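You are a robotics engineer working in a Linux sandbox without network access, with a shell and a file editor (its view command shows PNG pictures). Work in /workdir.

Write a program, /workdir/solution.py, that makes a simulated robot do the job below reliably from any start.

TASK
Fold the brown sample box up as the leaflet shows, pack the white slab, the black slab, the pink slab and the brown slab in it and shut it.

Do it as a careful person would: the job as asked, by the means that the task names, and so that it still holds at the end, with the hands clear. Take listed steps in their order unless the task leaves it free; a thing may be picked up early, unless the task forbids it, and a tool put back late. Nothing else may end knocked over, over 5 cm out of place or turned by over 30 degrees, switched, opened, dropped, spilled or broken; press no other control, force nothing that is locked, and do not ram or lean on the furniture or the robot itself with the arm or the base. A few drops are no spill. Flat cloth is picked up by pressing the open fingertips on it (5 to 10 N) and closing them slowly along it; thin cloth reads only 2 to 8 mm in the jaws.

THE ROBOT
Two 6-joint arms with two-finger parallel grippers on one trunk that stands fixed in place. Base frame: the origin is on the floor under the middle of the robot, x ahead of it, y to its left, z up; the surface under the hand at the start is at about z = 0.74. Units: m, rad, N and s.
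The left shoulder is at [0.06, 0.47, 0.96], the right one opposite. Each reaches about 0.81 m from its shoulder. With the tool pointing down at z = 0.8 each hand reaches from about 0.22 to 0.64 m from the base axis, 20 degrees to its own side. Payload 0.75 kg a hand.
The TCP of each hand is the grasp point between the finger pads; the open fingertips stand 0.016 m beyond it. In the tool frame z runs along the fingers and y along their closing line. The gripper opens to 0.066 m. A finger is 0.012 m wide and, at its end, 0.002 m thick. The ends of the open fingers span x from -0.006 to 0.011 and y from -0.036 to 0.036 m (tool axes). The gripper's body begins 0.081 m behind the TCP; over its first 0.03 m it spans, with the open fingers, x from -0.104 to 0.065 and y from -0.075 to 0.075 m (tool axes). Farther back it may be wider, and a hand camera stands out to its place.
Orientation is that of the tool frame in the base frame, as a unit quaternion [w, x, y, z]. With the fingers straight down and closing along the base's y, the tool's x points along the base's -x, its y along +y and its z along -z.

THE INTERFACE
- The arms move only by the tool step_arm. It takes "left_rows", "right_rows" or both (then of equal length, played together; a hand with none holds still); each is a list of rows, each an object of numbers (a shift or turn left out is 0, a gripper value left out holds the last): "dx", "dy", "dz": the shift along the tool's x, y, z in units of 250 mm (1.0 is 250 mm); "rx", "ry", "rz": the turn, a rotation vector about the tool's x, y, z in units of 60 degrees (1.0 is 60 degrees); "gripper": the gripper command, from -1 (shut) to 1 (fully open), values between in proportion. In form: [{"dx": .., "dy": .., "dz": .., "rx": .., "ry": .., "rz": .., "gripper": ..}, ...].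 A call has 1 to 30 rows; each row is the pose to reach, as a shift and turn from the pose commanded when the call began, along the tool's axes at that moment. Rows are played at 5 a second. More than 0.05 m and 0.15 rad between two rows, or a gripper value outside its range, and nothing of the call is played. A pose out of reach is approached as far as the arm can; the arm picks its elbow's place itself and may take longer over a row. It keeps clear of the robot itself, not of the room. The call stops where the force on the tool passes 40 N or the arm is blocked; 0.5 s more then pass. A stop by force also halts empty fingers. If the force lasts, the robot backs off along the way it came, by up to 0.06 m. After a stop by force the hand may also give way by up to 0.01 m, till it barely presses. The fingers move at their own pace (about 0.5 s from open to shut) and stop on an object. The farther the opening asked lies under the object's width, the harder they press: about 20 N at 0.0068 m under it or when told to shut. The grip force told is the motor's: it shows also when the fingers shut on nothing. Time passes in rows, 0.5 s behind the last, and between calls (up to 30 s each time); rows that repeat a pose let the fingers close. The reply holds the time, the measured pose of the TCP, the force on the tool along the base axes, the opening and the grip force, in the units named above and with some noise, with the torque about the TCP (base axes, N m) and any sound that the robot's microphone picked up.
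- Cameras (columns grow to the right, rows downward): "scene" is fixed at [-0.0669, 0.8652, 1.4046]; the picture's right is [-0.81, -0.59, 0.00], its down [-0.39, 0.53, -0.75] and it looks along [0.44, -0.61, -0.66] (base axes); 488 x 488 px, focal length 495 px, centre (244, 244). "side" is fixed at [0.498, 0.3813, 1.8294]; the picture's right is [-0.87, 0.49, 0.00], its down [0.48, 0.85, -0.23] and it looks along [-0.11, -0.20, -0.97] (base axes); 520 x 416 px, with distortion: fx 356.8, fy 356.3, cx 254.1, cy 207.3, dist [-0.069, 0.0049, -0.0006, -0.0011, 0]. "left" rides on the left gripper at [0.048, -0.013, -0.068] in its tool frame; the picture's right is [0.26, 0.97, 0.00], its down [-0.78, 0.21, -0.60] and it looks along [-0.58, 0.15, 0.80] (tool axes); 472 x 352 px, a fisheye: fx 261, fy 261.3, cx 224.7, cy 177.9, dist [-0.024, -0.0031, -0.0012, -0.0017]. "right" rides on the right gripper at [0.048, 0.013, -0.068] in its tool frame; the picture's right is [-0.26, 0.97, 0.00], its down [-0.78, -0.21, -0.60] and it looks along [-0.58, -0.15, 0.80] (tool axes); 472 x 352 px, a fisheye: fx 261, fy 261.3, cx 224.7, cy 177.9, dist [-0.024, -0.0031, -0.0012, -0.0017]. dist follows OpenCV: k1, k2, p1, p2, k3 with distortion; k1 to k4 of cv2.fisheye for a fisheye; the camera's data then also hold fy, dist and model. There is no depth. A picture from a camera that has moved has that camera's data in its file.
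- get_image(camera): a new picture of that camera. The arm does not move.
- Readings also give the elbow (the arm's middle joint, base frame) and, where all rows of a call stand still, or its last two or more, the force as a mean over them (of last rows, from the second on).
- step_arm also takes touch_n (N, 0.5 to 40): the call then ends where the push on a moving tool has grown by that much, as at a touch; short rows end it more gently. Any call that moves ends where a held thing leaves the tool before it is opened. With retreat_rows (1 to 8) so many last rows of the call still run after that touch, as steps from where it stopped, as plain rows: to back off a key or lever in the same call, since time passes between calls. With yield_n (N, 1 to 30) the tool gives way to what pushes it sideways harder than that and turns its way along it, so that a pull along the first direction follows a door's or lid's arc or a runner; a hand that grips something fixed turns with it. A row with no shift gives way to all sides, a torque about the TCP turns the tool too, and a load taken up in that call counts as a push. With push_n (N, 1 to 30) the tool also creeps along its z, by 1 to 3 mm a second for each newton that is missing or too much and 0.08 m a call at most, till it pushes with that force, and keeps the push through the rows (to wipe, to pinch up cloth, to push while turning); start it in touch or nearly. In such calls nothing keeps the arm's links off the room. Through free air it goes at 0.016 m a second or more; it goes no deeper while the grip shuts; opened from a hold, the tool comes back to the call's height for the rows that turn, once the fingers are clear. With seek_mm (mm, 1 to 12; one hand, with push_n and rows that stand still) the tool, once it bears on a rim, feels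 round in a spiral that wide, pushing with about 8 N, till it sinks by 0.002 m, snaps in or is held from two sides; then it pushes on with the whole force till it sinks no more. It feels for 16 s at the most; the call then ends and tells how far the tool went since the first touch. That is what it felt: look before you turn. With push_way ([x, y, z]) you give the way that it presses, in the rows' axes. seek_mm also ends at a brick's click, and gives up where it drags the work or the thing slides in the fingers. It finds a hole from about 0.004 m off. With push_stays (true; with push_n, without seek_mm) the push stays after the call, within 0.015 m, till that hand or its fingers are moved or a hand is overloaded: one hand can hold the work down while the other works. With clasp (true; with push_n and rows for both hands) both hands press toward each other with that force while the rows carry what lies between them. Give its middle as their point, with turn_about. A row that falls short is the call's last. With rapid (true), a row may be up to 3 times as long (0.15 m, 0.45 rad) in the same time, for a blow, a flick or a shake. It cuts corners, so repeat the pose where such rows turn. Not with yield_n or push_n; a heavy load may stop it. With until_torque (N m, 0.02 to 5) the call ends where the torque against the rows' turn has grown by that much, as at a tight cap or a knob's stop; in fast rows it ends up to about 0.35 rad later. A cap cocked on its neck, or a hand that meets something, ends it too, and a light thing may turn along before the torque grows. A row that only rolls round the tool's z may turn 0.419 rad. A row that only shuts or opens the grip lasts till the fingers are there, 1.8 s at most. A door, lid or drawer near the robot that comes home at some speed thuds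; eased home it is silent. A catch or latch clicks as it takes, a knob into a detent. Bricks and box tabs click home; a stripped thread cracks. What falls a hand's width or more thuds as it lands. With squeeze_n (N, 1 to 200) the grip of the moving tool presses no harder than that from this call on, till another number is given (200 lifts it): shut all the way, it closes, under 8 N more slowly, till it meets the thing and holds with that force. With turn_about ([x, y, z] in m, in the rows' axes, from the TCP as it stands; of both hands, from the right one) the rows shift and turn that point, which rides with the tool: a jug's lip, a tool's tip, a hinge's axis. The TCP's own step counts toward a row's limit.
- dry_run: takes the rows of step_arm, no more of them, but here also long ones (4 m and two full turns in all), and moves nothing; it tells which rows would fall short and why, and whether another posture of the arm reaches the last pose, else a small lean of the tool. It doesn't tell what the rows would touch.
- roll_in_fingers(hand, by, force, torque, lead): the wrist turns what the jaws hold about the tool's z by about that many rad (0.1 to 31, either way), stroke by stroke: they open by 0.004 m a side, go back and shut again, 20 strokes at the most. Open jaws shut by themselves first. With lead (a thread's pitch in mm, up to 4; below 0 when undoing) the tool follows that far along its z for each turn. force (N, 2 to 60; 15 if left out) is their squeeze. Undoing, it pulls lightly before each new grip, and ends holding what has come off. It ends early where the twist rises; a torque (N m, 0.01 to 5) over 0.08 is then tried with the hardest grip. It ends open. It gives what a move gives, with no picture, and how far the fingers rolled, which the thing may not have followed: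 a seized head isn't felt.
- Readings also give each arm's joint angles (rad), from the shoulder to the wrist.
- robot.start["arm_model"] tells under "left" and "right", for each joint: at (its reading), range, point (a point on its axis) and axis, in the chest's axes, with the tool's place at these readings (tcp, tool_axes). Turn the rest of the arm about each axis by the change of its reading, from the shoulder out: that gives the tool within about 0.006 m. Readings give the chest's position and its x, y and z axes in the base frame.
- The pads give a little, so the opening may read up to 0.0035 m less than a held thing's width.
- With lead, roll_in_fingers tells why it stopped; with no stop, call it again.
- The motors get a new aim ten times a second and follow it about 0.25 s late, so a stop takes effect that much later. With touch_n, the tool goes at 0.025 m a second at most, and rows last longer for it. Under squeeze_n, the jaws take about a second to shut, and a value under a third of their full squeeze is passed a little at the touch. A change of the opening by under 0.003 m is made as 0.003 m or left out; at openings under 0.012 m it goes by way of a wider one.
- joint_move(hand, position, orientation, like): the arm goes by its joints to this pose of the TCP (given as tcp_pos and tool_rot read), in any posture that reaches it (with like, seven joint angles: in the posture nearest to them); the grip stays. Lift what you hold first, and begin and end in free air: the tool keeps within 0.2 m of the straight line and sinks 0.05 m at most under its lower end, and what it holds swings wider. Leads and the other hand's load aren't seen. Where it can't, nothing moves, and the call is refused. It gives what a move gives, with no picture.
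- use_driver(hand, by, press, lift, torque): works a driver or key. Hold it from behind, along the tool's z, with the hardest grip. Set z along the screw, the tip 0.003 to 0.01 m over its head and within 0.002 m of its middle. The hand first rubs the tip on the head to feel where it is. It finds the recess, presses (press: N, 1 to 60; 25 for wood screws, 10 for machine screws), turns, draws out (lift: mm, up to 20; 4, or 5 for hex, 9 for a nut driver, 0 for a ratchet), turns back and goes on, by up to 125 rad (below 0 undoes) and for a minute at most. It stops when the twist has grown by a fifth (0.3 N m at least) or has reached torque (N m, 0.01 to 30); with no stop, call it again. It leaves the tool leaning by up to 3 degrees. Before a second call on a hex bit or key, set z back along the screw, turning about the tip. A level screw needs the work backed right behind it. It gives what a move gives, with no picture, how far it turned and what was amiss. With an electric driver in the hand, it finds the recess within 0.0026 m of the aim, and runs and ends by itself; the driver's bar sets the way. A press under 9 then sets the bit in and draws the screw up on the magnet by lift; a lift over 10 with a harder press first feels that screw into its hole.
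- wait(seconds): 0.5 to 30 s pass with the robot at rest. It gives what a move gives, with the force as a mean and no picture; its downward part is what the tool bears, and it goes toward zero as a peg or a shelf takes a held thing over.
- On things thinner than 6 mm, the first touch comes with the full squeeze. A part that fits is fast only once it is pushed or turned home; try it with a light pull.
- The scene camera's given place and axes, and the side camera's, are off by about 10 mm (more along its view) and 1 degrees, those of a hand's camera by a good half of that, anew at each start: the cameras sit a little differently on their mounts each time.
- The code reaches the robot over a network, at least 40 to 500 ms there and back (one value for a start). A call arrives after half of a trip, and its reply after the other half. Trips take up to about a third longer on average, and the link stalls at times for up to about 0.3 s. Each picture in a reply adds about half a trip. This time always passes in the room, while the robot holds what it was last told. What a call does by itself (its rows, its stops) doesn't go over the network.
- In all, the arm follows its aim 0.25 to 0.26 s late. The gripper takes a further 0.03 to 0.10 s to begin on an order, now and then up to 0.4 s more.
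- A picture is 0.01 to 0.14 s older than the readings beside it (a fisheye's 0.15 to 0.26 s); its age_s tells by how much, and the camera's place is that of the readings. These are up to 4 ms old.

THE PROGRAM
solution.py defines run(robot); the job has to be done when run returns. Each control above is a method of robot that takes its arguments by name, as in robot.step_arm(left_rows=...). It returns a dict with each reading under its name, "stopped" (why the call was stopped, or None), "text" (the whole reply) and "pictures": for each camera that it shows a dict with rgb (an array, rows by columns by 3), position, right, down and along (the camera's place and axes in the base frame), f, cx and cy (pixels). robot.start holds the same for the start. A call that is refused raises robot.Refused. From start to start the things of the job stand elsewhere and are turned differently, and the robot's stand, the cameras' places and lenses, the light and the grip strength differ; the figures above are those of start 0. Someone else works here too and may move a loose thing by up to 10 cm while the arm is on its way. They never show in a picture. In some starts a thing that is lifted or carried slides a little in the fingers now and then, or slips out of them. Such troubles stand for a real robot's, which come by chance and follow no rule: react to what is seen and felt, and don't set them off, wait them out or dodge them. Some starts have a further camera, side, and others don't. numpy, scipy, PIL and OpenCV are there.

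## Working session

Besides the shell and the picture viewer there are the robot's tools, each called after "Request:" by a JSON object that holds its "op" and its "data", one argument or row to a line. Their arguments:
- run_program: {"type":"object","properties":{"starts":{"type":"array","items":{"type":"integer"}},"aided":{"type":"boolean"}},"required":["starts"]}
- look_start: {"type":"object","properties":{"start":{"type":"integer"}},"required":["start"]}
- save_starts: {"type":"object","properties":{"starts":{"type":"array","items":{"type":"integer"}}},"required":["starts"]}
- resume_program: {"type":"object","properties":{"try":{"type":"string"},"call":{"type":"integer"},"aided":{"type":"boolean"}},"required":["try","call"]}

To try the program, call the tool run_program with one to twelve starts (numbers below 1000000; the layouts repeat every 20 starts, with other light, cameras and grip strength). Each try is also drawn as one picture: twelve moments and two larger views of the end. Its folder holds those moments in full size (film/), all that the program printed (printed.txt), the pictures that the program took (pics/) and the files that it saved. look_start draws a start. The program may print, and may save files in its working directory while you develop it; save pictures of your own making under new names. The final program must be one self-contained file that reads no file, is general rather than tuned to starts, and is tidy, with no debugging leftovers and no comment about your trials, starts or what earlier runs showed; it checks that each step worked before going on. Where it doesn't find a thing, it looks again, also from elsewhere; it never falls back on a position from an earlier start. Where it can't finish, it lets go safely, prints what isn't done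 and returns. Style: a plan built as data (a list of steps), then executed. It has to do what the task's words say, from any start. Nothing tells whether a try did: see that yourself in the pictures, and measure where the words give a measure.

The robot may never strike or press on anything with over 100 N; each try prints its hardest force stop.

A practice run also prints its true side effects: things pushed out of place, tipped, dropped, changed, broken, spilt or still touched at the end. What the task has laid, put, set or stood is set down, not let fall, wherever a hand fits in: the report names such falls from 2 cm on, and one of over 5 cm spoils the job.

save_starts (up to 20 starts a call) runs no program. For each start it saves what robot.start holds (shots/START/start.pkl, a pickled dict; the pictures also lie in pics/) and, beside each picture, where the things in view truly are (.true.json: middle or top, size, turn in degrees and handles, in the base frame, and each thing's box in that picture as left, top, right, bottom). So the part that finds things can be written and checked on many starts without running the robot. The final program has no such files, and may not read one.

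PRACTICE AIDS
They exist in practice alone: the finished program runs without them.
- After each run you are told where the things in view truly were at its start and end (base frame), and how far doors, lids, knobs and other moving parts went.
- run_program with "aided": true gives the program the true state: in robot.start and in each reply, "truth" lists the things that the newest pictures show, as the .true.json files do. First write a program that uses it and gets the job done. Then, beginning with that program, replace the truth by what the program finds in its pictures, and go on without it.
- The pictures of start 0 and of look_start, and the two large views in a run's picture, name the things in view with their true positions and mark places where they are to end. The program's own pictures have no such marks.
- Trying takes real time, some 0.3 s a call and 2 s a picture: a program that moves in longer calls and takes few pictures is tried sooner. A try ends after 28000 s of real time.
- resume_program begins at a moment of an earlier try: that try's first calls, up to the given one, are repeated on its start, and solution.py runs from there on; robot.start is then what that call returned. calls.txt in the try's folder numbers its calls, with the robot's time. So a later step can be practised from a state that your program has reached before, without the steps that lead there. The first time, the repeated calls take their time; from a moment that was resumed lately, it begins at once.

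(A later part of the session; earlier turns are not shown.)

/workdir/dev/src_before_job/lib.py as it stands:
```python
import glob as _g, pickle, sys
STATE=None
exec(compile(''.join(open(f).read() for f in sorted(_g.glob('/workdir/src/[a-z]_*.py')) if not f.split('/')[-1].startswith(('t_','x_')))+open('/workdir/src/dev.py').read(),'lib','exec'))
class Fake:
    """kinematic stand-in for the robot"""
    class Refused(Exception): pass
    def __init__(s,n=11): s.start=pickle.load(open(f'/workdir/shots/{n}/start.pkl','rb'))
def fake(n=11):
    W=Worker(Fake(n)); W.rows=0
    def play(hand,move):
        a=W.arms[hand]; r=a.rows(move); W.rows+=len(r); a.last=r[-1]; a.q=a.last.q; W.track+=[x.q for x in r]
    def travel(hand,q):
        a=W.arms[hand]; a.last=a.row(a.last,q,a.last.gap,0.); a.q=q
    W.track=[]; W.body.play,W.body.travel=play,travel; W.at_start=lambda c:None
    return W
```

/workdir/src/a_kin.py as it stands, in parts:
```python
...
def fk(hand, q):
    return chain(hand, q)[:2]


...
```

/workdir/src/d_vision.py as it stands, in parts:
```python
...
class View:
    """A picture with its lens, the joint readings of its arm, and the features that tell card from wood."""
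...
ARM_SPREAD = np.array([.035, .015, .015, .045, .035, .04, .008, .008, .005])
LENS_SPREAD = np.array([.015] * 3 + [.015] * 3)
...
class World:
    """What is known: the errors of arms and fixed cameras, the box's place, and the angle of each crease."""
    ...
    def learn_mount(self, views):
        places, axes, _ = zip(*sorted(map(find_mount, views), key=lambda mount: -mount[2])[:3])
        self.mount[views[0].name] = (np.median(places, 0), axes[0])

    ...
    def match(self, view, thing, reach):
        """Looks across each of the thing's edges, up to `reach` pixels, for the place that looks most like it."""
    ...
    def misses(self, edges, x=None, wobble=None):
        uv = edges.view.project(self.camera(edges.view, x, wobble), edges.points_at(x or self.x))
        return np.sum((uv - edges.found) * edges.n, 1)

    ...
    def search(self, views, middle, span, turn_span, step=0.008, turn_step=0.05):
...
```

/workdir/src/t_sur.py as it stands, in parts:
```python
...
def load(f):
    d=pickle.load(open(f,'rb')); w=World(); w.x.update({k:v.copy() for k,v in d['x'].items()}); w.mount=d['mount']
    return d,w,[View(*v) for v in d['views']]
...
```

```bash
cd /workdir/src; cat g_work.py h_job.py
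```

```text
# ---------------------------------------------------------------- carrying scripts out

DOWN = np.diag([-1.0, 1.0, -1.0])
LOW_THINGS = 0.775
HIGH = {"left": Pose(np.array([0.33, 0.28, 1.06]), Ry(0.25) @ DOWN, OPEN),
        "right": Pose(np.array([0.33, -0.30, 1.0]), DOWN, OPEN)}


class Worker:
    """Takes the hands to where scripts begin, and plays the scripts."""

    def __init__(self, robot):
        self.world = World()
        self.body = Body(robot, self.world)
        self.arms = self.body.arms
        self.doubts = []

    def picture(self, camera):
        picture = self.body.robot.get_image(camera=camera)["pictures"][camera]
        return View(camera, picture, *((self.arms[camera].q, self.arms[camera].gap) if camera in HANDS else ()))

    def box_points(self):
        """Points of the box, and of the other shapes that it may have till it has been seen again."""
        return np.vstack([carry(shape.frames, MARK)[::3] for shape in [self.world.box] + self.doubts])

    def clearance(self, pose, box_points):
        """How far the gripper is above everything that stands on the table."""
        points = hull(pose)
        near = np.linalg.norm(points[:, None, :2] - box_points[:, :2], axis=2) < 0.07
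        return min(np.min(points[:, 2] - np.where(near, box_points[:, 2], LOW_THINGS).max(1).clip(LOW_THINGS)),
                   0.1 - 50 * max(cramped(pose), on_platform(pose)))

    def route(self, hand, q):
        """The lowest poses over the hand and over the posture q that a straight way in the joints joins freely."""
        arm, box_points = self.arms[hand], self.box_points()
        ends = []
        for start in (arm.last.q, q):
            poses, qs = [arm.pose_at(start, arm.last.gap)], [start]
            for _ in range(14):
                pose = raised(poses[-1], 0.02)
                while not arm.postures(pose):
                    pose = pose._replace(p=pose.p + 0.005 * unit(SHOULDER[hand] - pose.p + HAND * pose.R[:, 2]))
                poses.append(pose)
            lowest = next((i for i, pose in enumerate(poses) if self.clearance(pose, box_points) > 0.02), 14)
            ends.append([(pose, arm.follow(poses[:i + 1], start)[-1]) for i, pose in enumerate(poses) if i >= lowest])
        ways = []
        for (i, (up, qa)), (j, (over, qb)) in product(*(list(enumerate(end))[::2] for end in ends)):
            if leeway(np.array([qa, qb])) > 0.02:
                free = min(self.clearance(arm.pose_at(between_q, OPEN), box_points)
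                           for between_q in np.linspace(qa, qb, 13))
                ways.append((max(0, 0.02 - free) * 1000 + i + j, up, qb))
                if ways[-1][0] == 0:
                    break
        if not ways:
            raise Failed("the %s hand has no way there" % hand)
        return min(ways, key=lambda way: way[0])[1:]

    def reach(self, hand, pose, q):
        """Up, across and down to the pose, in the posture q."""
        arm = self.arms[hand]
        up, across = self.route(hand, q)
        if np.linalg.norm(up.p - arm.aim.p) > 0.005:
            self.body.play(hand, Move([up]))
        arm.fix = (np.eye(3), NONE)
        self.body.travel(hand, across)
        self.body.play(hand, Move([arm.aim._replace(gap=pose.gap), pose, pose]))
        arm.trim()

    def choose(self, hand, scripts, easy=0.0):
        """Of several ways to do a thing (each a list of moves), the one that suits the arm, and its first posture."""
        cost, index, q = self.arms[hand].easiest(scripts, easy)
        if cost > 8:
            raise NoRoom("the %s hand has no room to work there" % hand)
        return index, q

    def go(self, hand, poses):
        """Goes to the first of the poses that suits the arm."""
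        for pose in poses:
            cost, _, q = self.arms[hand].easiest([[Move([pose])]])
            if cost < 2:
                return self.reach(hand, pose, q)
        raise Failed("the %s hand has no room to look from there" % hand)

    def let_go(self, hand):
        """Opens the jaws and draws them back; where they are caught, opens them wider and draws them up."""
        arm = self.arms[hand]
        try:
            self.body.play(hand, release(arm.aim, min(OPEN, max(arm.gap + 0.01, 0.02)), 0.04))
        except Failed:
            pose = arm.aim._replace(gap=min(OPEN, arm.gap + 0.015))
            self.body.play(hand, Move([pose, pose, raised(pose, 0.05)], step=0.01))

    def play(self, hand, moves):
        try:
            for move in moves:
                self.body.play(hand, move)
        except Failed:
            self.let_go(hand)
            raise

    def creep_to(self, pose, q):
        """Comes to just above the pose so that no joint turns back, and none slips, on the rest of the way."""
        arm = self.arms["left"]
        self.reach("left", raised(pose, 0.04), arm.follow([raised(pose, h) for h in (0.02, 0.04)], q)[-1])
        way = arm.solve(raised(pose, 0.009), q) - q
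        way = np.where(way < 0, -1, 1) * np.maximum(np.abs(way), [0.006, 0.006, 0.006, 0.004, 0.006, 0.004])
        for multiples, gain in (((3, 2), 0.8), ((1, 1), 1.0)):
            self.body.play("left", Move([arm.pose_at(q + way * k, pose.gap) for k in multiples]))
            arm.trim(gain)
        arm.last = arm.last._replace(q=arm.q.copy())

    def view_of(self, hand, target, heading, height=0.15):
        """A picture of a point, with the fingers straight down and the camera looking along the heading."""
        box_points = self.box_points()

        def pose_for(heading):
            for rise in np.arange(0, 0.2, 0.02):
                p = target + Rz(heading) @ np.array([-0.68, 0, 1]) * (height + rise)
                pose = Pose(np.r_[np.clip(p[0], 0.27, 0.52), p[1:]], Rz(heading) @ DOWN, OPEN)
                if self.clearance(pose, box_points) > 0.025:
                    break
            return pose

        poses = [pose_for(heading + change) for change in (0, 0.3, -0.3, 0.6, -0.6)]
        self.go(hand, [pose._replace(p=pose.p + k * (HIGH[hand].p - pose.p)) for k in (0, 0.3, 0.6) for pose in poses])
        return self.picture(hand)


# ---------------------------------------------------------------- the job

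HEADINGS = np.radians([-45, 45, 135])
LEANS = {"left": [(0, 0), (8, 0), (-8, 0), (20, 0), (-20, 0)],
         "right": [(lean * a, roll * b) for roll in (0, 7, 12) for lean in (10, 20, 31)
                   for a in (1, -1) for b in (1, -1)[:1 + roll]]}


class Job(Worker):
    """Finds the things, does the steps, and sees how they came out."""

    def __init__(self, robot):
        super().__init__(robot)
        self.moved, self.packed = False, set()

    # ------------------------------------------------------------ finding the box

    def find_blank(self):
        """Finds the flat blank, and on it the errors of the left arm and of the cameras."""
        world = self.world
        self.go("right", [HIGH["right"]])
        for _ in range(3):
            scene = self.picture("scene")
            world.search([scene], np.array([0.39, 0.24, 0.1]), 0.2, 0.8, 0.01, 0.06)
            world.fit([scene], {"box": (world.x["box"], (0.05, 0.05, 0.1)), "scene": (0, LENS_SPREAD)}, (6, 4, 3, 2))
            views = []
            for X, Y, Z, heading, lean in ((0, 0, .16, 0, (0, 0)), (0, -.08, .10, -1.2, (.35, 0)),
                                           (-.04, .08, .10, -1.9, (-.3, .2)), (0, .2, .10, -.6, (-.3, -.3)),
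                                           (.02, 0, .09, .6, (0, -.4)), (-.06, -.03, .09, -.3, (.2, .3))):
                p, R = world.box.point(X, Y, Z), rot(flat(lean)) @ Rz(heading) @ DOWN
                p[0] = np.clip(p[0], 0.29, 0.46)
                self.go("left", [Pose(p + k * (HIGH["left"].p - p), R, OPEN) for k in (0, 0.2, 0.4, 0.7)])
                views.append(self.picture("left"))
            world.learn_mount(views)
            world.search(views[:3], world.x["box"], 0.05, 0.15, 0.005, 0.03)
            fit = world.fit(views, {"box": (world.x["box"].copy(), (0.05, 0.05, 0.1)), "left": (0, ARM_SPREAD)},
                            (24, 16, 12, 8, 5, 3, 2))
            if fit.share > 0.72:
                world.fit([scene], {"box": (world.x["box"].copy(), 1e-5), "scene": (0, LENS_SPREAD)}, (10, 6, 4, 3, 2))
                return fit
            world.x.update(left=np.zeros(9), scene=np.zeros(6))
            self.go("left", [HIGH["left"]])
        raise Lost("the flat box is not to be seen")

    def find_box(self, guesses):
        """From high up, finds roughly where the box stands; returns the guesses of its shape, moved there."""
        world = self.world
        self.doubts = [guess.changed(place=guess.place + (x, y, 0))
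                       for guess in guesses[:2] for x, y in product((-0.05, 0.05), repeat=2)] + guesses
        self.go("left", [HIGH["left"]])
        views, middle, found = [self.picture("scene"), self.picture("left")], np.mean([g.place for g in guesses], 0), []
        for guess in guesses[:2]:
            world.box = guess
            found.append((world.search(views, middle, 0.18, 0.8, 0.01, 0.06), world.x["box"]))
        return [guess.changed(place=max(found, key=lambda f: f[0])[1]) for guess in guesses]

    def survey(self, guesses, loose=(), sure=True):
        """Looks at the box from all round and fits its place and shape."""
        middle = np.mean([np.mean(PANELS[name][3], 0)[1] for name in loose or ["base"]])
        for least in (0.6, 0.5, 0.45):
            self.doubts = guesses = guesses if sure else self.find_box(guesses)
            self.world.box = guesses[0]
            target = guesses[0].point(0, np.clip(0.8 * middle, -0.04, 0.2), 0.02 + 0.05 * (middle > 0.15))
            views = [self.view_of("left", target, heading) for heading in HEADINGS]
            if self.world.settle(views, guesses, loose).share > least:
                self.doubts = []
                return views
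            sure = False
        raise Lost("the box is not to be seen")

    def look_closely(self, correct):
        """From just before a script begins: whether the box is still there. With `correct`, what is left
        between picture and model is taken as the hand's own error."""
        world, view, box = self.world, self.picture("left"), self.world.box
        fit = world.fit([view], {"box": (box.place, (0.003, 0.003, 0.02))}, (8, 5, 3, 2))
        there = fit.share > 0.55 and math.dist(box.place[:2], world.x["box"][:2]) < 0.008
        if there and correct:
            eye, M = world.camera(view, wobble=np.zeros(6))[0], rot(view.wobble[3:])
            self.arms["left"].fix = (M, eye + view.wobble[:3] - M @ eye)
        else:
            world.box = box
        return there

    # ------------------------------------------------------------ folding

    def fold(self, scripts, loose, leave, exact=False, sprung_back=None):
        """Carries out, with the left hand, the one of the scripts that suits it, and looks at the outcome.
        `sprung_back` holds the angles that the creases go to where the fold does not hold."""
        scripts = [partial(script, s=s, place=leave) for script in scripts for s in (1, -1)]
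        was = self.world.box
        index, q = self.choose("left", [script(was)[0] for script in scripts])
        first = scripts[index](was)[0][0].path[0]
        try:
            self.creep_to(first, q) if exact else self.reach("left", first, q)
            if not self.look_closely(exact) and not self.moved:
                raise Failed("the box is not where it was")
        except Failed:
            self.survey([was], sure=False)
            self.moved = math.dist(was.place[:2], self.world.x["box"][:2]) < 0.005
            raise
        self.moved, was = False, self.world.box
        moves, after = scripts[index](was)
        undone = was.changed(sprung_back or {})
        try:
            self.play("left", moves)
        except Failed:
            self.survey([undone, after, was], loose, sure=False)
            raise
        self.survey([after, undone.changed(place=after.place)], loose)

    def slide(self, place):
        sides = [partial(drag_by_side, sx=sx) for sx in (1, -1) if self.world.box.angles[named("side", sx)] > 60]
        self.fold(sides or [drag_blank], (), place)

    def put_in_place(self, place):
        """Slides the box to where a step needs it, if it stands far from there."""
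        off = self.world.x["box"] - place
        if math.hypot(*off[:2]) > 0.022 or abs(off[2]) > 0.12:
            self.slide(place)

    def effort(self, sx):
        """How awkward it is to begin with this side."""
        lifted = self.world.box.changed({named("side", sx): 22})
        lifts = [lift_side(lifted, s, None, sx)[0] for s in (1, -1)]
        folds = [fold_side(lifted, s, SIDE_PLACE[sx], sx, lean)[0] for s in (1, -1) for lean in (0, 15, -15)]
        return max(self.arms["left"].easiest(lifts)[0], self.arms["left"].easiest(folds)[0])

    def lift(self, step, leave, sx):
        if self.effort(sx) > 6:
            self.put_in_place(step.place)
        self.fold([partial(lift_side, sx=sx)], [named("side", sx)], leave, exact=True)

    def stand_up(self, step, leave, sx):
        if self.effort(sx) > 8:
            self.put_in_place(step.place)
        self.fold([partial(fold_side, sx=sx, lean=lean) for lean in (0, 15, -15)], [named("side", sx)], leave)

    def bend(self, step, leave, scripts, loose, sprung_back=None):
        self.put_in_place(step.place)
        try:
            self.fold(scripts, loose, leave, sprung_back=sprung_back)
        except NoRoom:
            self.slide(step.place)
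            raise

    def lock(self, step, leave):
        self.bend(step, leave, [fold_inner_wall], ["front", "rim", "inner"], {"front": 48, "rim": 43, "inner": 20})
        if self.world.box.angles["front"] > 80:
            self.world.box = self.world.box.changed(LOCKED)

    def is_bent(self, **least):
        return all(self.world.box.angles[name] > angle for name, angle in least.items())

    # ------------------------------------------------------------ packing

    def find_slabs(self, step, leave):
        """Finds the slabs on their board, and on them the errors of the right arm and its camera."""
        world, views = self.world, []
        self.go("left", [HIGH["left"]])
        world.x["right"] = np.zeros(9)
        for x, y, heading in ((0.31, -0.10, 0.9), (0.33, -0.10, 0.0), (0.36, -0.23, -0.2)):
            self.go("right", [Pose(np.array([x, y, 1.0]), Rz(heading) @ DOWN, OPEN)])
            views.append(self.picture("right"))
        world.learn_mount(views)
        found = {name: max((world.spot_slab(view, name, (0.47, -0.15), 0.25) for view in views), key=lambda f: f[0])[1]
                 for name in SLABS}
        middle = np.median(list(found.values()), 0)
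        for heading, lean in ((0.9, -0.25), (-0.6, -0.1), (0.2, -0.45)):
            R = Rz(heading) @ Ry(lean) @ DOWN
            p = flat(middle, BOARD) - 0.17 * R @ unit([-0.25, 0, 1])
            self.go("right", [Pose(p + k * (HIGH["right"].p - p), R, OPEN) for k in (0, 0.2, 0.4, 0.6)])
            views.append(self.picture("right"))
        world.learn_mount(views)
        world.x.update(found)
        priors = {name: (place.copy(), (0.05, 0.05, 0.3, 0.0005)) for name, place in found.items()}
        fit = world.fit(views[1:], dict(priors, right=(0, ARM_SPREAD)), (24, 16, 12, 8, 5, 3, 2))
        if fit.share < 0.6:
            for name in SLABS:
                del world.x[name]
            raise Failed("the slabs are not clearly seen")
        return fit

    def knows_slabs(self):
        return all(name in self.world.x for name in SLABS)

    def see_slab(self, hand, name):
        """Looks for the slab round the place where it should be; returns how far it lies from there."""
        world, view, old = self.world, self.picture(hand), self.world.x[name]
        score, place = world.spot_slab(view, name, old, 0.12, old[3])
        if score < 0.25:
            raise Failed("the %s slab is not where it should be" % name)
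        world.x[name] = np.r_[place[:2], old[2] + wrapped(place[2] - old[2], math.pi), old[3]]
        world.fit([view], {name: (world.x[name].copy(), (0.02, 0.02, 0.2, 0.005))})
        return math.dist(old[:2], world.x[name][:2])

    def seek_slab(self, name, places):
        """Looks for a slab round each of the places in turn, from higher up and from two sides."""
        world = self.world
        for place in places:
            hand, other = HANDS if place[1] > 0.03 else HANDS[::-1]
            self.go(other, [HIGH[other]])
            views = [self.view_of(hand, flat(place, TABLE), heading + 0.7 * SIGNS[hand][0], 0.17)
                     for heading in (-0.6, 0.6)]
            score, found = max((world.spot_slab(view, name, place, 0.16, TABLE + CARD) for view in views),
                               key=lambda f: f[0])
            if score > 0.3:
                world.x[name] = found
                if world.fit(views, {name: (found.copy(), (0.02, 0.02, 0.2, 0.01))}).share > 0.4:
                    return
        raise Lost("the %s slab is not to be seen" % name)

    def carry_slab(self, hand, name, goal, clear):
        """Takes a slab to the goal, and sees that it lies there."""
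        world, arm, origin = self.world, self.arms[hand], self.world.x[name]
        grips = [(goal + (0, 0, half, 0), dict(clear=clear, s=s, lean=lean, roll=roll))
                 for lean, roll in LEANS[hand] for s in (1, -1) for half in (0, math.pi)]
        index, q = self.choose(hand, (take_slab(origin, **way) + set_slab(end, **way) for end, way in grips), 1.2)
        goal, way = grips[index]
        try:
            self.reach(hand, take_slab(origin, **way)[0].path[0], q)
            if self.see_slab(hand, name) > 0.015:
                return self.carry_slab(hand, name, goal, clear)
            origin = world.x[name]
            try:
                for move in take_slab(origin, **way) + set_slab(goal, **way):
                    self.body.play(hand, move)
            except Failed:
                if SLAB_HELD[0] < arm.gap < SLAB_HELD[1]:
                    self.play(hand, [Move([raised(arm.aim, 0.02)])] + set_slab(origin, **way))
                else:
                    self.let_go(hand)
                raise
            world.x[name] = goal
            self.see_slab(hand, name)
        except Failed:
            self.seek_slab(name, [arm.aim.p, origin, goal])
            raise

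    def fetch(self, step, leave, name):
        """The right hand sets the slab down within the left hand's reach."""
        self.go("right", [HIGH["right"]])
        self.survey([self.world.box])
        self.put_in_place(step.place)
        self.go("left", [HIGH["left"]])
        self.carry_slab("right", name, np.array([*RELAY, 0, TABLE]), 0.783)

    def is_fetched(self, name):
        return self.world.x[name][1] > RELAY[1] - 0.04

    def pack(self, step, leave, name):
        self.go("right", [HIGH["right"]])
        self.survey([self.world.box])
        box = self.world.box
        self.carry_slab("left", name, np.r_[box.point(*SLABS[name].bed)[:2], box.place[2], TABLE + CARD], 0.812)
        if math.dist(self.world.box.own(self.world.x[name]), SLABS[name].bed) < 0.015:
            self.packed.add(name)

    def is_packed(self, name):
        return name in self.packed

    def shut(self, step, leave):
        self.survey([self.world.box], ["back", "lid", "flap"])
        self.bend(step, leave, [shut_lid], ["back", "lid"], {"back": 48, "lid": 54})
```

```bash
cd /workdir/src; cat i_plan.py dev.py b.py mk.sh lib.py t_job.py t_joint.py
```

```text
# ---------------------------------------------------------------- the plan

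# A step: its stage, its title, where the box is to stand for it, how it is done, and how it is told that it is done.
Step = namedtuple("Step", "stage title place do done")
TRIES = 6


def bent(crease, least):
    return partial(Job.is_bent, **{crease: least})


def bending(stage, title, place, scripts, creases, least):
    """A step that is done when the first of its creases stands at more than the least angle."""
    return Step(stage, title, place, partial(Job.bend, scripts=scripts, loose=creases), bent(creases[0], least))


def plan(first):
    """The job in the leaflet's order; `first` is the side to begin with."""
    steps, where = [], {-1: "near", 1: "far"}
    for sx in (first, -first):
        side = named("side", sx)
        steps += [Step("sides", "lift the %s side" % where[sx], SIDE_PLACE[-1], partial(Job.lift, sx=sx), bent(side, 15)),
                  Step("sides", "stand the %s side up" % where[sx], SIDE_PLACE[sx], partial(Job.stand_up, sx=sx),
                       bent(side, 60))]
    for sx, (sy, ear) in product((-first, first), ((-1, "front ear"), (1, "back ear"))):
        steps += [bending("ears", "fold the %s %s in" % (where[sx], ear), EAR_PLACE[sx],
                          [partial(fold_ear, sx=sx, sy=sy)], [named(ear, sx)], 62)]
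    steps += [
        bending("front", "lift the front wall", FRONT_PLACE, [partial(lift_front, sx=sx) for sx in (-1, 1)], ["front"], 17),
        bending("front", "raise the front wall", FRONT_PLACE, [raise_front], ["front"], 33),
        bending("front", "fold the wall top over", FRONT_PLACE, [fold_rim], ["rim", "front"], 25),
        Step("front", "fold the inner wall down", FRONT_PLACE, Job.lock, bent("front", 80)),
        bending("back", "raise the back wall", FRONT_PLACE, [raise_back], ["back", "lid"], 13),
        Step("back", "press the tabs home", LID_PLACE[1], partial(Job.bend, scripts=[press_rim], loose=["back", "lid"]),
             bent("rim", 84))]
    steps += [bending("lid", "raise the %s wing" % where[sx], LID_PLACE[sx], [partial(raise_wing, sx=sx)],
                      [named("wing", sx)], 33) for sx in (1, -1)]
    steps += [bending("lid", "fold the flap in", LID_PLACE[-1], [raise_flap], ["flap"], 40)]
    steps += [bending("lid", "fold the %s wing in" % where[sx], LID_PLACE[sx], [partial(overfold, sx=sx)],
                      [named("wing", sx)], 83) for sx in (-1, 1)]
    steps += [Step("slabs", "find the slabs", PACK_PLACE, Job.find_slabs, Job.knows_slabs)]
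    for name in SLABS:
        steps += [Step(name, "fetch the %s slab" % name, PACK_PLACE, partial(Job.fetch, name=name),
                       partial(Job.is_fetched, name=name)),
                  Step(name, "pack the %s slab" % name, PACK_PLACE, partial(Job.pack, name=name),
                       partial(Job.is_packed, name=name))]
    return steps + [Step("shut", "shut the lid", PACK_PLACE, Job.shut, partial(Job.is_bent, back=75, lid=82))]


def execute(job, steps):
    """Stage by stage, takes up the first step that is not done; `steps` keeps what remains."""
    tries = Counter()
    while steps:
        stage = [step for step in steps if step.stage == steps[0].stage]
        step = next((step for step in stage if not step.done(job)), None)
        if step is None:
            del steps[:len(stage)]
            continue
        tries[step.title] += 1
        if tries[step.title] > TRIES:
            raise Failed("could not %s" % step.title)
        try:
            step.do(job, step, (steps[steps.index(step) + 1:] or [step])[0].place)
        except Failed as trouble:
            print("Trouble at '%s': %s" % (step.title, trouble))


def run(robot):
    job, steps = Job(robot), plan(-1)
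    try:
        job.find_blank()
        steps = plan(min((1, -1), key=job.effort))
        execute(job, steps)
        print("The box is folded, packed and shut.")
    except (Failed, Lost) as trouble:
        print("Stopped: %s. Not done: %s." % (trouble, "; ".join(step.title for step in steps)))


# ================= development harness (not part of the final program)
import pickle, base64, time, traceback
np.set_printoptions(linewidth=200, suppress=True, precision=1)
TRUE = {'left side': 'side-', 'right side': 'side+', 'left front ear': 'front ear-', 'right front ear': 'front ear+', 'left back ear': 'back ear-', 'right back ear': 'back ear+',
        'front wall': 'front', 'wall top': 'rim', 'inner wall': 'inner', 'back wall': 'back', 'lid': 'lid', 'lid flap': 'flap', 'left lid wing': 'wing-', 'right lid wing': 'wing+'}
ABBR = {'side-': 'S-', 'side+': 'S+', 'front ear-': 'FE-', 'front ear+': 'FE+', 'back ear-': 'BE-', 'back ear+': 'BE+', 'front': 'F', 'rim': 'R', 'inner': 'I', 'back': 'B', 'lid': 'L', 'flap': 'FL', 'wing-': 'W-', 'wing+': 'W+'}
class Spy:
    def __init__(self, robot):
        self.r, self.n, self.start, self.Refused, self.truth, self.heard = robot, 0, robot.start, robot.Refused, {}, ''
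        self.note(robot.start)
    def note(self, r):
        self.truth.update({t['name']: t for t in r.get('truth', [])})
        self.heard += ' '.join(re.findall(r'heard: .*', r.get('text', '')))
    def __getattr__(self, k):
        f = getattr(self.r, k)
        def call(*a, **kw):
            r = f(*a, **kw); self.n += 1; self.note(r); return r
        return call
LOG = open('log.txt', 'w') if 'run' in globals() and not globals().get('OFFLINE') else None
def log(*a):
    LOG.write(' '.join(map(str, a)) + '\n'); LOG.flush()
class Dev(Job):
    KEEP = ('first', 'moved', 'packed', 'doubts_')
    def __init__(self, robot):
        super().__init__(Spy(robot)); self.spy = self.body.robot; self.nsaved = 0; self.shown = {}; self.gauge = None; self.title = 'start'; self.t0 = time.time(); self.doubts_ = None
        play = self.body.play
        def logged(hand, move):
            try: play(hand, move)
            finally:
                note(hand, 'in' if self.inside else 'free')
                if self.inside: self.say('  .', hand)
        self.joint_log = []; travel = self.body.travel
        def note(hand, kind):
            a = self.arms[hand]; self.joint_log.append((hand, kind, self.title, a.last.q.copy(), a.last.side.copy(), a.last.press, a.bias.copy(), a.q.copy(), a.gap, tuple(a.last.command)))
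        def travelled(hand, q): travel(hand, q); note(hand, 'travel')
        self.body.play = logged; self.body.travel = travelled; self.inside = False
        if STATE:
            d = pickle.loads(base64.b64decode(STATE))
            self.spy.n, self.gauge = d['n'], d['gauge']; self.spy.truth = {**d['truth'], **self.spy.truth}
            self.world.x.update(d['x']); self.world.mount = d['mount']
            for k, v in d.get('more', {}).items(): setattr(self, k, v)
            for h, a in self.arms.items(): a.bias, a.fix, a.last = d['arms'][h][0], d['arms'][h][1], Row(*d['arms'][h][2])
    def mark(self):
        pickle.dump(dict(n=self.spy.n, gauge=self.gauge, truth=self.spy.truth, x=self.world.x, mount=self.world.mount, more={k: getattr(self, k, None) for k in self.KEEP},
                         arms={h: (a.bias, a.fix, tuple(a.last)) for h, a in self.arms.items()}), open('mark_%d.pkl' % self.spy.n, 'wb'))
    def play(self, hand, moves):
        self.inside = True
        try: super().play(hand, moves)
        finally: self.inside = False
    def tplace(self):
        b = self.spy.truth['brown sample box']; return np.array([b['centre'][0], b['centre'][1], math.radians(b['yaw'])])
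    def tangles(self):
        return {n: self.spy.truth['brown sample box ' + k]['now'] for k, n in TRUE.items() if 'brown sample box ' + k in self.spy.truth}
    def tbox(self):
        if 'brown sample box' not in self.spy.truth: return None
        if self.gauge is None: self.gauge = self.tplace(), self.world.x['box'].copy()
        t0, b0 = self.gauge
        return self.world.box.changed(self.tangles(), b0 + np.r_[(Rz(b0[2] - t0[2]) @ flat(self.tplace() - t0))[:2], (self.tplace() - t0)[2]])
    def say(self, tag, hand='left'):
        a = self.arms[hand]; s = ''
        if 'brown sample box' in self.spy.truth:
            b = self.spy.truth['brown sample box']; A = self.tangles()
            s = 'box %d,%d y%d' % (*(np.array(b['centre'][:2]) * 1000).round(), b['yaw']) + (' t%d' % b['tilt'] if b['tilt'] else '')
            s += ''.join(' %s=%.0f' % (ABBR[k], v) for k, v in A.items() if abs(v - self.shown.get(k, 0)) > 2.5)
            self.shown.update({k: v for k, v in A.items() if abs(v - self.shown.get(k, 0)) > 2.5})
        if tag == '  .': tag += ' e%s F%s g%.1f' % (((a.pose_at(a.q, 0).p - a.aim.p) * 1000).round().astype(int), np.round(self.body.reply[hand + '_wrist_force']).astype(int), a.gap * 1000)
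        log(tag, '|', s, self.spy.heard); self.spy.heard = ''
    def keep(self, tag, views, **more):
        t = self.tbox(); self.nsaved += 1
        pickle.dump(dict(tag=tag, title=self.title, views=[(v.name, v.lens, v.joints, v.gap) for v in views], x={k: x.copy() for k, x in self.world.x.items()}, mount=dict(self.world.mount),
                         true=t and (t.place, t.angles), truth=dict(self.spy.truth), **more), open('views_%03d.pkl' % self.nsaved, 'wb'))
    def picture(self, camera):
        v = super().picture(camera); self.recent = (getattr(self, 'recent', []) + [v])[-8:]; return v
    def survey(self, guesses, loose=(), sure=True):
        settle = self.world.settle
        def watched(views, guesses, loose):
            fit = settle(views, guesses, loose); b, t = self.world.box, self.tbox()
            self.keep('survey', views, guesses=[(g.place, g.angles) for g in guesses], loose=list(loose))
            self.say('  survey#%d q%.2f %s' % (self.nsaved, fit.share, ' '.join('%s%.0f' % (ABBR[k], b.angles[k]) for k in loose)) + (' d%s %s' % (((b.place - t.place) * [1000, 1000, 57]).round().astype(int),
                     ' '.join('%s%+.0f' % (ABBR[k], b.angles[k] - t.angles[k]) for k in CREASES if abs(b.angles[k] - t.angles[k]) > 4)) if t else ''))
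            return fit
        self.world.settle = watched
        try: return super().survey(guesses, loose, sure)
        finally: del self.world.settle
    def find_box(self, guesses):
        g = super().find_box(guesses); t = self.tbox(); self.keep('find', self.recent[-2:], guesses=[(g.place, g.angles) for g in guesses])
        self.say('  find#%d %s' % (self.nsaved, t and (g[0].place - t.place) * [1000, 1000, 57])); return g
    def look_closely(self, correct):
        r = super().look_closely(correct); self.keep('standoff', self.recent[-1:]); self.say('  standoff#%d %s' % (self.nsaved, r)); return r
    def slab(self, name):
        t = self.spy.truth.get(name + ' slab')
        return '%s est %s' % (name, self.world.x[name] * [1000, 1000, 57.3, 1000]) + (' true %s y%d t%d' % (np.array(t['centre']) * 1000, t['yaw'], t['tilt']) if t else '')
    def see_slab(self, hand, name):
        old = self.world.x[name].copy()
        try: return super().see_slab(hand, name)
        finally: self.keep('see', self.recent[-1:], name=name, old=old); self.say('  see#%d %s %s' % (self.nsaved, hand, self.slab(name)))
    def seek_slab(self, name, places):
        try: return super().seek_slab(name, places)
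        finally: self.keep('seek', self.recent[-2:], name=name); self.say('  seek#%d %s' % (self.nsaved, self.slab(name)))
def run(robot):
    W = Dev(robot); steps = plan(-1)
    def wrap(step):
        def do(job, step_, leave):
            W.title = step.title; W.mark(); log('== %s (mark %d, %.0f s)' % (step.title, W.spy.n, time.time() - W.t0))
            try: return step.do(job, step, leave)
            except Failed as e: log('  FAILED', e); raise Failed('@%d ' % W.spy.n + str(e)[-90:])
            finally:
                if step.stage == 'slabs' and W.knows_slabs(): W.keep('slabs', W.recent[-6:]); [log('  ', W.slab(k)) for k in SLABS]
        return step._replace(do=do)
    try:
        if not STATE:
            fit = W.find_blank(); W.tbox(); W.keep('blank', W.recent[-7:]); W.say('calib %.2f %s efforts %.1f %.1f' % (fit.share, W.world.x['left'] * 1000, W.effort(1), W.effort(-1))); W.first = min((1, -1), key=W.effort)
        steps = [wrap(s) for s in plan(W.first)]
        steps = steps[:next((i + 1 for i, s in enumerate(steps) if s.title == UNTIL), len(steps))]
        execute(W, steps); print('DONE', end=' ')
    except (Failed, Lost) as e: print('STOPPED', e)
    except Exception: print(traceback.format_exc()[-900:])
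    pickle.dump(W.joint_log, open('joints.pkl', 'wb')); W.picture('scene'); W.say('end'); print('%d calls %.0f s' % (W.spy.n, time.time() - W.t0))
UNTIL = None
import sys,glob,base64,pickle,py_compile,os
# usage: b.py exp.py [run mark]   |   b.py final
os.chdir('/workdir/src')
src=''.join(open(f).read() for f in sorted(glob.glob('[a-z]_*.py')) if not f.startswith(('t_','x_')))
if sys.argv[1]!='final':
    state=None
    if len(sys.argv)>2:
        f=sorted(glob.glob('../runs/*%s*/mark_%s.pkl'%(sys.argv[2],sys.argv[3])))[-1]
        raw=open(f,'rb').read(); state=base64.b64encode(raw); print(f.split('/')[2],'call',pickle.loads(raw)['n'])
    src+='\nSTATE = %r\n'%state+open('dev.py').read()+open(sys.argv[1]).read()
open('../solution.py','w').write(src)
py_compile.compile('../solution.py',doraise=True)
#!/bin/bash
# mk.sh 'python body' [run mark]
cd /workdir/src
echo "$1" > x_exp.py
python3 b.py x_exp.py $2 $3
import glob as _g, pickle, sys
STATE=None; OFFLINE=True
exec(compile(''.join(open(f).read() for f in sorted(_g.glob('/workdir/src/[a-z]_*.py')) if not f.split('/')[-1].startswith(('t_','x_')))+open('/workdir/src/dev.py').read(),'lib','exec'))
class Fake:
    """kinematic stand-in for the robot"""
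    class Refused(Exception): pass
    def __init__(s,n=11): s.start=pickle.load(open(f'/workdir/shots/{n}/start.pkl','rb'))
def fake(n=11):
    W=Job(Fake(n)); W.rows=0
    def play(hand,move):
        a=W.arms[hand]; r=a.rows(move); W.rows+=len(r); a.last=r[-1]; a.q=a.last.q; W.track+=[x.q for x in r]
    def travel(hand,q):
        a=W.arms[hand]; a.last=a.row(a.last,q,a.last.gap,0.); a.q=q
    W.track=[]; W.body.play,W.body.travel=play,travel; W.at_start=lambda c:None
    return W
# kinematic check of the whole job with a blind stand-in robot
from lib import *
import json,glob
from multiprocessing import Pool
def one(n):
    rng=np.random.default_rng(n); out=[]
    T={t['name']:t for f in glob.glob(f'../shots/{n%20}/pics/*.true.json') for t in json.load(open(f))['things']}; b=T['brown sample box']
    W=fake(n%20); W.world.x['left']=rng.normal(size=9)*ARM_SPREAD*[.1,.7,.7,1,1,1,.1,.1,.5]
    W.world.box=W.world.box.changed(place=np.array((*b['centre'][:2],np.radians(b['yaw'])))+rng.normal(size=3)*[.008,.008,.02])
    W.picture=lambda c:None; W.look_closely=lambda c:True; W.see_slab=lambda h,n:0
    def settle(v,g,l): W.world.box=g[0].changed(place=g[0].place+rng.normal(size=3)*[.003,.003,.02]); return Fit(1,1)
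    W.world.settle=settle
    for k in SLABS: W.world.x[k]=np.array([*T[k+' slab']['centre'][:2],np.radians(T[k+' slab']['yaw']),BOARD])
    t=time.time(); steps=plan(min((1,-1),key=W.effort))
    try: W.go('right',[HIGH['right']]); execute(W,steps); return n,'ok',W.rows,round(time.time()-t)
    except (Failed,Lost) as e: return n,str(e)
if __name__=='__main__':
    for r in Pool(2).map(one,map(int,sys.argv[1:])): print(r)
from lib import *
import glob
def cmdq(hand,cmd,near):
    return min((near+wrapped(q-near) for q in ik(hand,*cmd)),key=lambda q:np.abs(q-near).sum())
def data(f):
    D=[]
    for hand,kind,title,q,side,press,bias,meas,gap,cmd in pickle.load(open(f,'rb')):
        if hand!='left' or kind=='in' or abs(q[4])<.25: continue
        D.append((kind,q,side,cmdq(hand,cmd,q)-meas,meas,bias))
    return D
def grav(q):
    p,R,pts,ax=chain('left',q); out=[]
    for c,n in (((pts[1]+pts[2])/2,2),((pts[2]+pts[3])/2,4),((pts[3]+p)/2,6)):
        out.append(np.cross(c-pts,-EZ)@np.eye(3)*ax*(np.arange(6)<n)[:,None])
    return np.array(out).sum(2)   # link, joint
if __name__=='__main__':
  for f in sorted(glob.glob('../runs/049*/joints.pkl')):
    D=data(f); print(f,len(D))
    for kind in ('travel','free'):
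      for j in range(6):
        d=[x for x in D if abs(x[2][j])>.99 and x[0]==kind]
        if len(d)<8: continue
        s=np.array([x[2][j] for x in d]); e=np.array([x[3][j] for x in d])*1000
        print('  ',kind,j,'+: n%d %.1f sd %.1f'%((s>0).sum(),np.median(e[s>0]),1.48*np.median(abs(e[s>0]-np.median(e[s>0])))),'  -: n%d %.1f sd %.1f'%((s<0).sum(),np.median(e[s<0]),1.48*np.median(abs(e[s<0]-np.median(e[s<0]))))) if kind=='free' else None
```

```bash
cd /workdir; cat runs/049_start7/log.txt; cat runs/049_start7/printed.txt | head; ls runs/049_start7 runs/049_start7/pics | head -80; head -5 runs/049_start4/log.txt; head -3 runs/049_start2/log.txt; head -3 runs/049_start11/log.txt; cat runs/049_start7/pics/*left*.json | head -40
```

```text
end | box 316,169 y10 
STOPPED the flat box is not to be seen
66 calls 86 s
runs/049_start7:
calls.txt
film
film.png
joints.pkl
log.txt
pics
printed.txt
solution.py

runs/049_start7/pics:
000_left.json
000_left.png
000_right.json
000_right.png
000_scene.json
000_scene.png
000_side.json
000_side.png
003_scene.json
003_scene.png
006_left.json
006_left.png
010_left.json
010_left.png
013_left.json
013_left.png
017_left.json
017_left.png
021_left.json
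021_left.png
024_left.json
024_left.png
028_scene.json
028_scene.png
031_left.json
031_left.png
035_left.json
035_left.png
038_left.json
038_left.png
042_left.json
042_left.png
046_left.json
046_left.png
049_left.json
049_left.png
053_scene.json
053_scene.png
056_left.json
056_left.png
060_left.json
060_left.png
063_left.json
063_left.png
067_left.json
067_left.png
071_left.json
071_left.png
074_left.json
074_left.png
078_scene.json
078_scene.png
calib 0.73 [  4.9  15.2 -18.4  54.4 -10.9  29.9  -0.8  -0.1   1.4] efforts 0.9 123.5 | box 288,194 y-6 
== lift the far side (mark 21, 29 s)
  standoff#2 True | box 288,194 y-6 
  . e[-1  2  3] F[-16   9  23] g55.1 | box 289,194 y-6 
  . e[ 0 -1  3] F[-12   4  20] g0.0 | box 309,191 y-7 
calib 0.84 [ 1.  -1.9  0.7  5.8 -1.5 -5.7 -0.   0.  -0.9] efforts 2.4 5.0 | box 391,263 y-1 
== lift the far side (mark 21, 29 s)
  standoff#2 True | box 391,263 y-1 
calib 0.81 [-0.1 -3.2 -5.  35.1 35.  -7.1  0.1 -0.4 -3.4] efforts 2.5 35.4 | box 375,269 y1 
== lift the far side (mark 21, 34 s)
  standoff#2 True | box 375,269 y1 
{"position": [0.3381, 0.1505, 1.0387], "right": [-0.2533, 0.9673, 0.013], "down": [0.7828, 0.197, 0.5902], "along": [0.5684, 0.1596, -0.8071], "f": 261.0, "cx": 224.7, "cy": 177.9, "fy": 261.3, "dist": [-0.024, -0.0031, -0.0012, -0.0017], "model": "fisheye", "age_s": 0.195}{"position": [0.2819, 0.169, 0.9673], "right": [-0.2519, 0.9678, 0.0017], "down": [0.777, 0.2012, 0.5965], "along": [0.5769, 0.1516, -0.8026], "f": 261.0, "cx": 224.7, "cy": 177.9, "fy": 261.3, "dist": [-0.024, -0.0031, -0.0012, -0.0017], "model": "fisheye", "age_s": 0.181}{"position": [0.313, 0.1157, 0.9156], "right": [0.8073, 0.5537, 0.2043], "down": [0.4741, -0.8146, 0.3341], "along": [0.3514, -0.1729, -0.9201], "f": 261.0, "cx": 224.7, "cy": 177.9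, "fy": 261.3, "dist": [-0.024, -0.0031, -0.0012, -0.0017], "model": "fisheye", "age_s": 0.203}{"position": [0.3059, 0.3214, 0.8902], "right": [0.9819, -0.096, -0.1634], "down": [0.0771, -0.5853, 0.8072], "along": [-0.1731, -0.8051, -0.5672], "f": 261.0, "cx": 224.7, "cy": 177.9, "fy": 261.3, "dist": [-0.024, -0.0031, -0.0012, -0.0017], "model": "fisheye", "age_s": 0.178}{"position": [0.2348, 0.4116, 0.8851], "right": [0.3631, 0.9147, -0.1774], "down": [0.5295, -0.0459, 0.8471], "along": [0.7666, -0.4015, -0.501], "f": 261.0, "cx": 224.7, "cy": 177.9, "fy": 261.3, "dist": [-0.024, -0.0031, -0.0012, -0.0017], "model": "fisheye", "age_s": 0.199}{"position": [0.2927, 0.1472, 0.8758], "right": [-0.6997, 0.6561, -0.2827], "down": [0.2573, 0.6005, 0.7572], "along": [0.6666, 0.457, -0.5889], "f": 261.0, "cx": 224.7, "cy": 177.9, "fy": 261.3, "dist": [-0.024, -0.0031, -0.0012, -0.0017], "model": "fisheye", "age_s": 0.198}{"position": [0.2638, 0.1291, 0.9056], "right": [0.061, 0.9781, 0.1989], "down": [0.9404, -0.1231, 0.3171], "along": [0.3346, 0.1677, -0.9273], "f": 261.0, "cx": 224.7, "cy": 177.9, "fy": 261.3, "dist": [-0.024, -0.0031, -0.0012, -0.0017], "model": "fisheye", "age_s": 0.173}{"position": [0.2839, 0.1698, 0.9651], "right": [-0.259, 0.9659, -0.0011], "down": [0.7737, 0.2081, 0.5984], "along": [0.5783, 0.1541, -0.8012], "f": 261.0, "cx": 224.7, "cy": 177.9, "fy": 261.3, "dist": [-0.024, -0.0031, -0.0012, -0.0017], "model": "fisheye", "age_s": 0.197}{"position": [0.3157, 0.1168, 0.9162], "right": [0.8099, 0.5515, 0.1996], "down": [0.4736, -0.8157, 0.3322], "along": [0.346, -0.1745, -0.9219], "f": 261.0, "cx": 224.7, "cy": 177.9, "fy": 261.3, "dist": [-0.024, -0.0031, -0.0012, -0.0017], "model": "fisheye", "age_s": 0.185}{"position": [0.306, 0.3217, 0.8902], "right":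 [0.9827, -0.0929, -0.1602], "down": [0.0766, -0.5841, 0.8081], "along": [-0.1687, -0.8064, -0.5668], "f": 261.0, "cx": 224.7, "cy": 177.9, "fy": 261.3, "dist": [-0.024, -0.0031, -0.0012, -0.0017], "model": "fisheye", "age_s": 0.197}{"position": [0.2374, 0.4128, 0.8853], "right": [0.3562, 0.9171, -0.1794], "down": [0.5342, -0.0424, 0.8443], "along": [0.7667, -0.3965, -0.505], "f": 261.0, "cx": 224.7, "cy": 177.9, "fy": 261.3, "dist": [-0.024, -0.0031, -0.0012, -0.0017], "model": "fisheye", "age_s": 0.172}{"position": [0.2931, 0.1478, 0.875], "right": [-0.6952, 0.6606, -0.2833], "down": [0.2598, 0.5984, 0.7578], "along": [0.6702, 0.4533, -0.5876], "f": 261.0, "cx": 224.7, "cy": 177.9, "fy": 261.3, "dist": [-0.024, -0.0031, -0.0012, -0.0017], "model": "fisheye", "age_s": 0.194}{"position": [0.2643, 0.1304, 0.9062], "right": [0.0747, 0.9805, 0.182], "down": [0.9427, -0.129, 0.3078], "along": [0.3253, 0.1487, -0.9339], "f": 261.0, "cx": 224.7, "cy": 177.9, "fy": 261.3, "dist": [-0.024, -0.0031, -0.0012, -0.0017], "model": "fisheye", "age_s": 0.192}{"position": [0.2815, 0.1696, 0.9663], "right": [-0.2553, 0.9668, -0.0008], "down": [0.7761, 0.2054, 0.5962], "along": [0.5766, 0.1516, -0.8028], "f": 261.0, "cx": 224.7, "cy": 177.9, "fy": 261.3, "dist": [-0.024, -0.0031, -0.0012, -0.0017], "model": "fisheye", "age_s": 0.18}{"position": [0.3132, 0.1174, 0.9159], "right": [0.8101, 0.5487, 0.2062], "down": [0.4697, -0.8181, 0.3319], "along": [0.3508, -0.172, -0.9205], "f": 261.0, "cx": 224.7, "cy": 177.9, "fy": 261.3, "dist": [-0.024, -0.0031, -0.0012, -0.0017], "model": "fisheye", "age_s": 0.178}{"position": [0.3058, 0.3221, 0.8903], "right": [0.9825, -0.0887, -0.1638], "down": [0.0811, -0.5877, 0.8051], "along": [-0.1677, -0.8042, -0.5701], "f": 261.0, "cx": 224.7, "cy": 177.9, "fy":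 261.3, "dist": [-0.024, -0.0031, -0.0012, -0.0017], "model": "fisheye", "age_s": 0.2}{"position": [0.2343, 0.4138, 0.8847], "right": [0.3642, 0.9142, -0.1772], "down": [0.5272, -0.0455, 0.8485], "along": [0.7677, -0.4025, -0.4986], "f": 261.0, "cx": 224.7, "cy": 177.9, "fy": 261.3, "dist": [-0.024, -0.0031, -0.0012, -0.0017], "model": "fisheye", "age_s": 0.188}{"position": [0.2918, 0.1479, 0.8752], "right": [-0.6976, 0.6572, -0.2852], "down": [0.2544, 0.5995, 0.7589], "along": [0.6697, 0.4569, -0.5854], "f": 261.0, "cx": 224.7, "cy": 177.9, "fy": 261.3, "dist": [-0.024, -0.0031, -0.0012, -0.0017], "model": "fisheye", "age_s": 0.187}{"position": [0.2643, 0.1313, 0.9059], "right": [0.0673, 0.9801, 0.1867], "down": [0.9394, -0.1253, 0.3194], "along": [0.3364, 0.1539, -0.929], "f": 261.0, "cx": 224.7, "cy": 177.9, "fy": 261.3, "dist": [-0.024, -0.0031, -0.0012, -0.0017], "model": "fisheye", "age_s": 0.195}
```

```bash
cd /workdir; cat dev/m.py; cat runs/049_start7/calls.txt | head -30
```

```text
import sys,glob,cv2,numpy as np,os
# usage: m.py run pattern [cols] [scale]
run=sys.argv[1]
if not os.path.isdir(run): run=sorted(glob.glob('/workdir/runs/*'+run+'*'))[-1]
fs=[]
for pat in sys.argv[2].split(','):
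    fs+=sorted(glob.glob(f'{run}/pics/{pat}.png')) if not pat.startswith('film') else sorted(glob.glob(f'{run}/{pat}.png'))
cols=int(sys.argv[3]) if len(sys.argv)>3 else 3
W=int(sys.argv[4]) if len(sys.argv)>4 else 472
H=int(W*0.78)
ims=[]
for f in fs:
    im=cv2.imread(f); k=min(W/im.shape[1],H/im.shape[0]); im=cv2.resize(im,None,fx=k,fy=k,interpolation=cv2.INTER_CUBIC if k>1 else cv2.INTER_AREA)
    im=(255*(im/255.)**0.8).astype(np.uint8)
    c=np.zeros((H,W,3),np.uint8); c[:im.shape[0],:im.shape[1]]=im[:H,:W]
    cv2.putText(c,os.path.basename(f)[:-4],(3,14),0,0.5,(0,255,255),1); ims.append(c)
while len(ims)%cols: ims.append(np.zeros((H,W,3),np.uint8))
cv2.imwrite('/workdir/pics/tmp.png',np.vstack([np.hstack(ims[i:i+cols]) for i in range(0,len(ims),cols)]))
print(len(fs))
1 1.4 s joint_move
2 2.7 s step_arm
3 2.9 s get_image
4 4.9 s joint_move
5 6.2 s step_arm
6 6.3 s get_image
7 8.1 s joint_move
8 9.4 s step_arm
9 9.6 s get_image
10 11.7 s joint_move
11 13.0 s step_arm
12 13.2 s get_image
13 14.7 s joint_move
14 16.0 s step_arm
15 16.2 s get_image
16 19.5 s joint_move
17 20.8 s step_arm
18 21.0 s get_image
19 23.0 s joint_move
20 24.3 s step_arm
21 24.5 s get_image
22 27.4 s joint_move
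23 28.7 s step_arm
24 28.9 s get_image
25 31.1 s joint_move
26 32.4 s step_arm
27 32.6 s get_image
28 34.4 s joint_move
29 35.6 s step_arm
30 35.8 s get_image
```

```bash
cd /workdir/src; cat > t_cal.py <<'EOF'
from lib import *
import json,glob,os
from PIL import Image
def joints_from(lens,mount=([0.048,-0.013,-0.068],np.array([[0.26,0.97,0],[-0.78,0.21,-0.60],[-0.58,0.15,0.80]]).T)):
    pass
def load_round(run,names):
    J=[x for x in pickle.load(open(run+'/joints.pkl','rb')) if x[0]=='left']
    out=[]
    for n in names:
        pic=json.load(open(f'{run}/pics/{n}.json')); pic['rgb']=np.array(Image.open(f'{run}/pics/{n}.png').convert('RGB'))
        cam=n.split('_')[1]
        if cam=='left':
            def d(x):
                p,R=fk('left',x[7]); return np.linalg.norm(p+R@[0.048,-0.013,-0.068]-pic['position'])
            x=min(J,key=d); print(n,round(d(x)*1000,1),end='; ')
            out.append(View(cam,pic,x[7],x[8]))
        else: out.append(View(cam,pic))
    print()
    return out
def draw(world,views,f='/workdir/pics/tmp.png',cols=3,k=1.4):
    ims=[]
    for v in views:
        e=world.match(v,'box',2); im=cv2.resize(np.ascontiguousarray(v.lens['rgb'][...,::-1]),None,fx=k,fy=k); im=(255*(im/255.)**0.8).astype(np.uint8)
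        m=world.misses(e)
        for uv,w,c,mi in zip(e.uv,e.weight,e.clear,m):
            if c: cv2.circle(im,tuple(((uv+.5)*k).astype(int)),1,(0,255,0) if w>.2 and abs(mi)<1.5 else (0,0,255),-1)
        c=np.zeros((int(352*k),int(472*k),3),np.uint8); h,w=min(c.shape[0],im.shape[0]),min(c.shape[1],im.shape[1]); c[:h,:w]=im[:h,:w]; ims.append(c)
    while len(ims)%cols: ims.append(ims[0]*0)
    cv2.imwrite(f,np.vstack([np.hstack(ims[i:i+cols]) for i in range(0,len(ims),cols)]))
if __name__=='__main__':
    run='../runs/049_start7'
    V=load_round(run,['003_scene','006_left','010_left','013_left','017_left','021_left','024_left'])
    scene,views=V[0],V[1:]
    world=World()
    world.search([scene], np.array([0.39, 0.24, 0.1]), 0.2, 0.8, 0.01, 0.06); print(world.x['box'])
    print(world.fit([scene], {"box": (world.x["box"], (0.05, 0.05, 0.1)), "scene": (0, LENS_SPREAD)}, (6, 4, 3, 2)),world.x['box']*1000)
    print([ (m[0]*1000,round(m[2],2)) for m in map(find_mount,views)])
    world.learn_mount(views)
    world.search(views[:3], world.x["box"], 0.05, 0.15, 0.005, 0.03); print(world.x['box']*1000)
    fit = world.fit(views, {"box": (world.x["box"].copy(), (0.05, 0.05, 0.1)), "left": (0, ARM_SPREAD)}, (24, 16, 12, 8, 5, 3, 2))
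    print(fit,world.x['box']*1000,world.x['left']*1000,[v.wobble*1000 for v in views])
    draw(world,views)
EOF
time python3 t_cal.py
```

```text
006_left 1.0; 010_left 1.2; 013_left 0.4; 017_left 1.1; 021_left 0.4; 024_left 1.4; 
[0.3 0.2 0.1]
Fit(score=np.float64(387.4), share=np.float64(0.9497716894977168)) [328.8 181.4 159.4]
[(array([ 47.5, -10.7, -63.9]), 0.98), (array([ 47.4, -10.7, -64.1]), 0.98), (array([ 44.8,  -8.1, -58.1]), 0.54), (array([ 47.4, -11.2, -63.6]), 0.94), (array([ 47.4, -11.2, -63.8]), 0.93), (array([ 47.4, -10.5, -64. ]), 0.98)]
[313.8 171.4 219.4]
Fit(score=np.float64(343.79999999999995), share=np.float64(0.6678105696636926)) [318.8 168.5 177. ] [  4.7   1.9   2.6  -1.9 -15.8  41.4  -0.1   0.1   1.1] [array([-0.4, -0.5,  0.4, 13.6,  2.1, -0.7]), array([-0.1,  0.1,  0.4,  1.5, -5.6, -7.8]), array([  0.6,   0.6,  -0.4, -15.9, -10.2,   7.9]), array([ 1. ,  0.1, -0.6,  3.2, -9. , 11.1]), array([-1.1,  1.3, -0.3,  7.7,  7.7,  3.8]), array([-0. , -1.5,  0.6, 13.2, -0.6, -6.4])]
real	0m2.714s
user	0m3.579s
sys	0m0.214s
```

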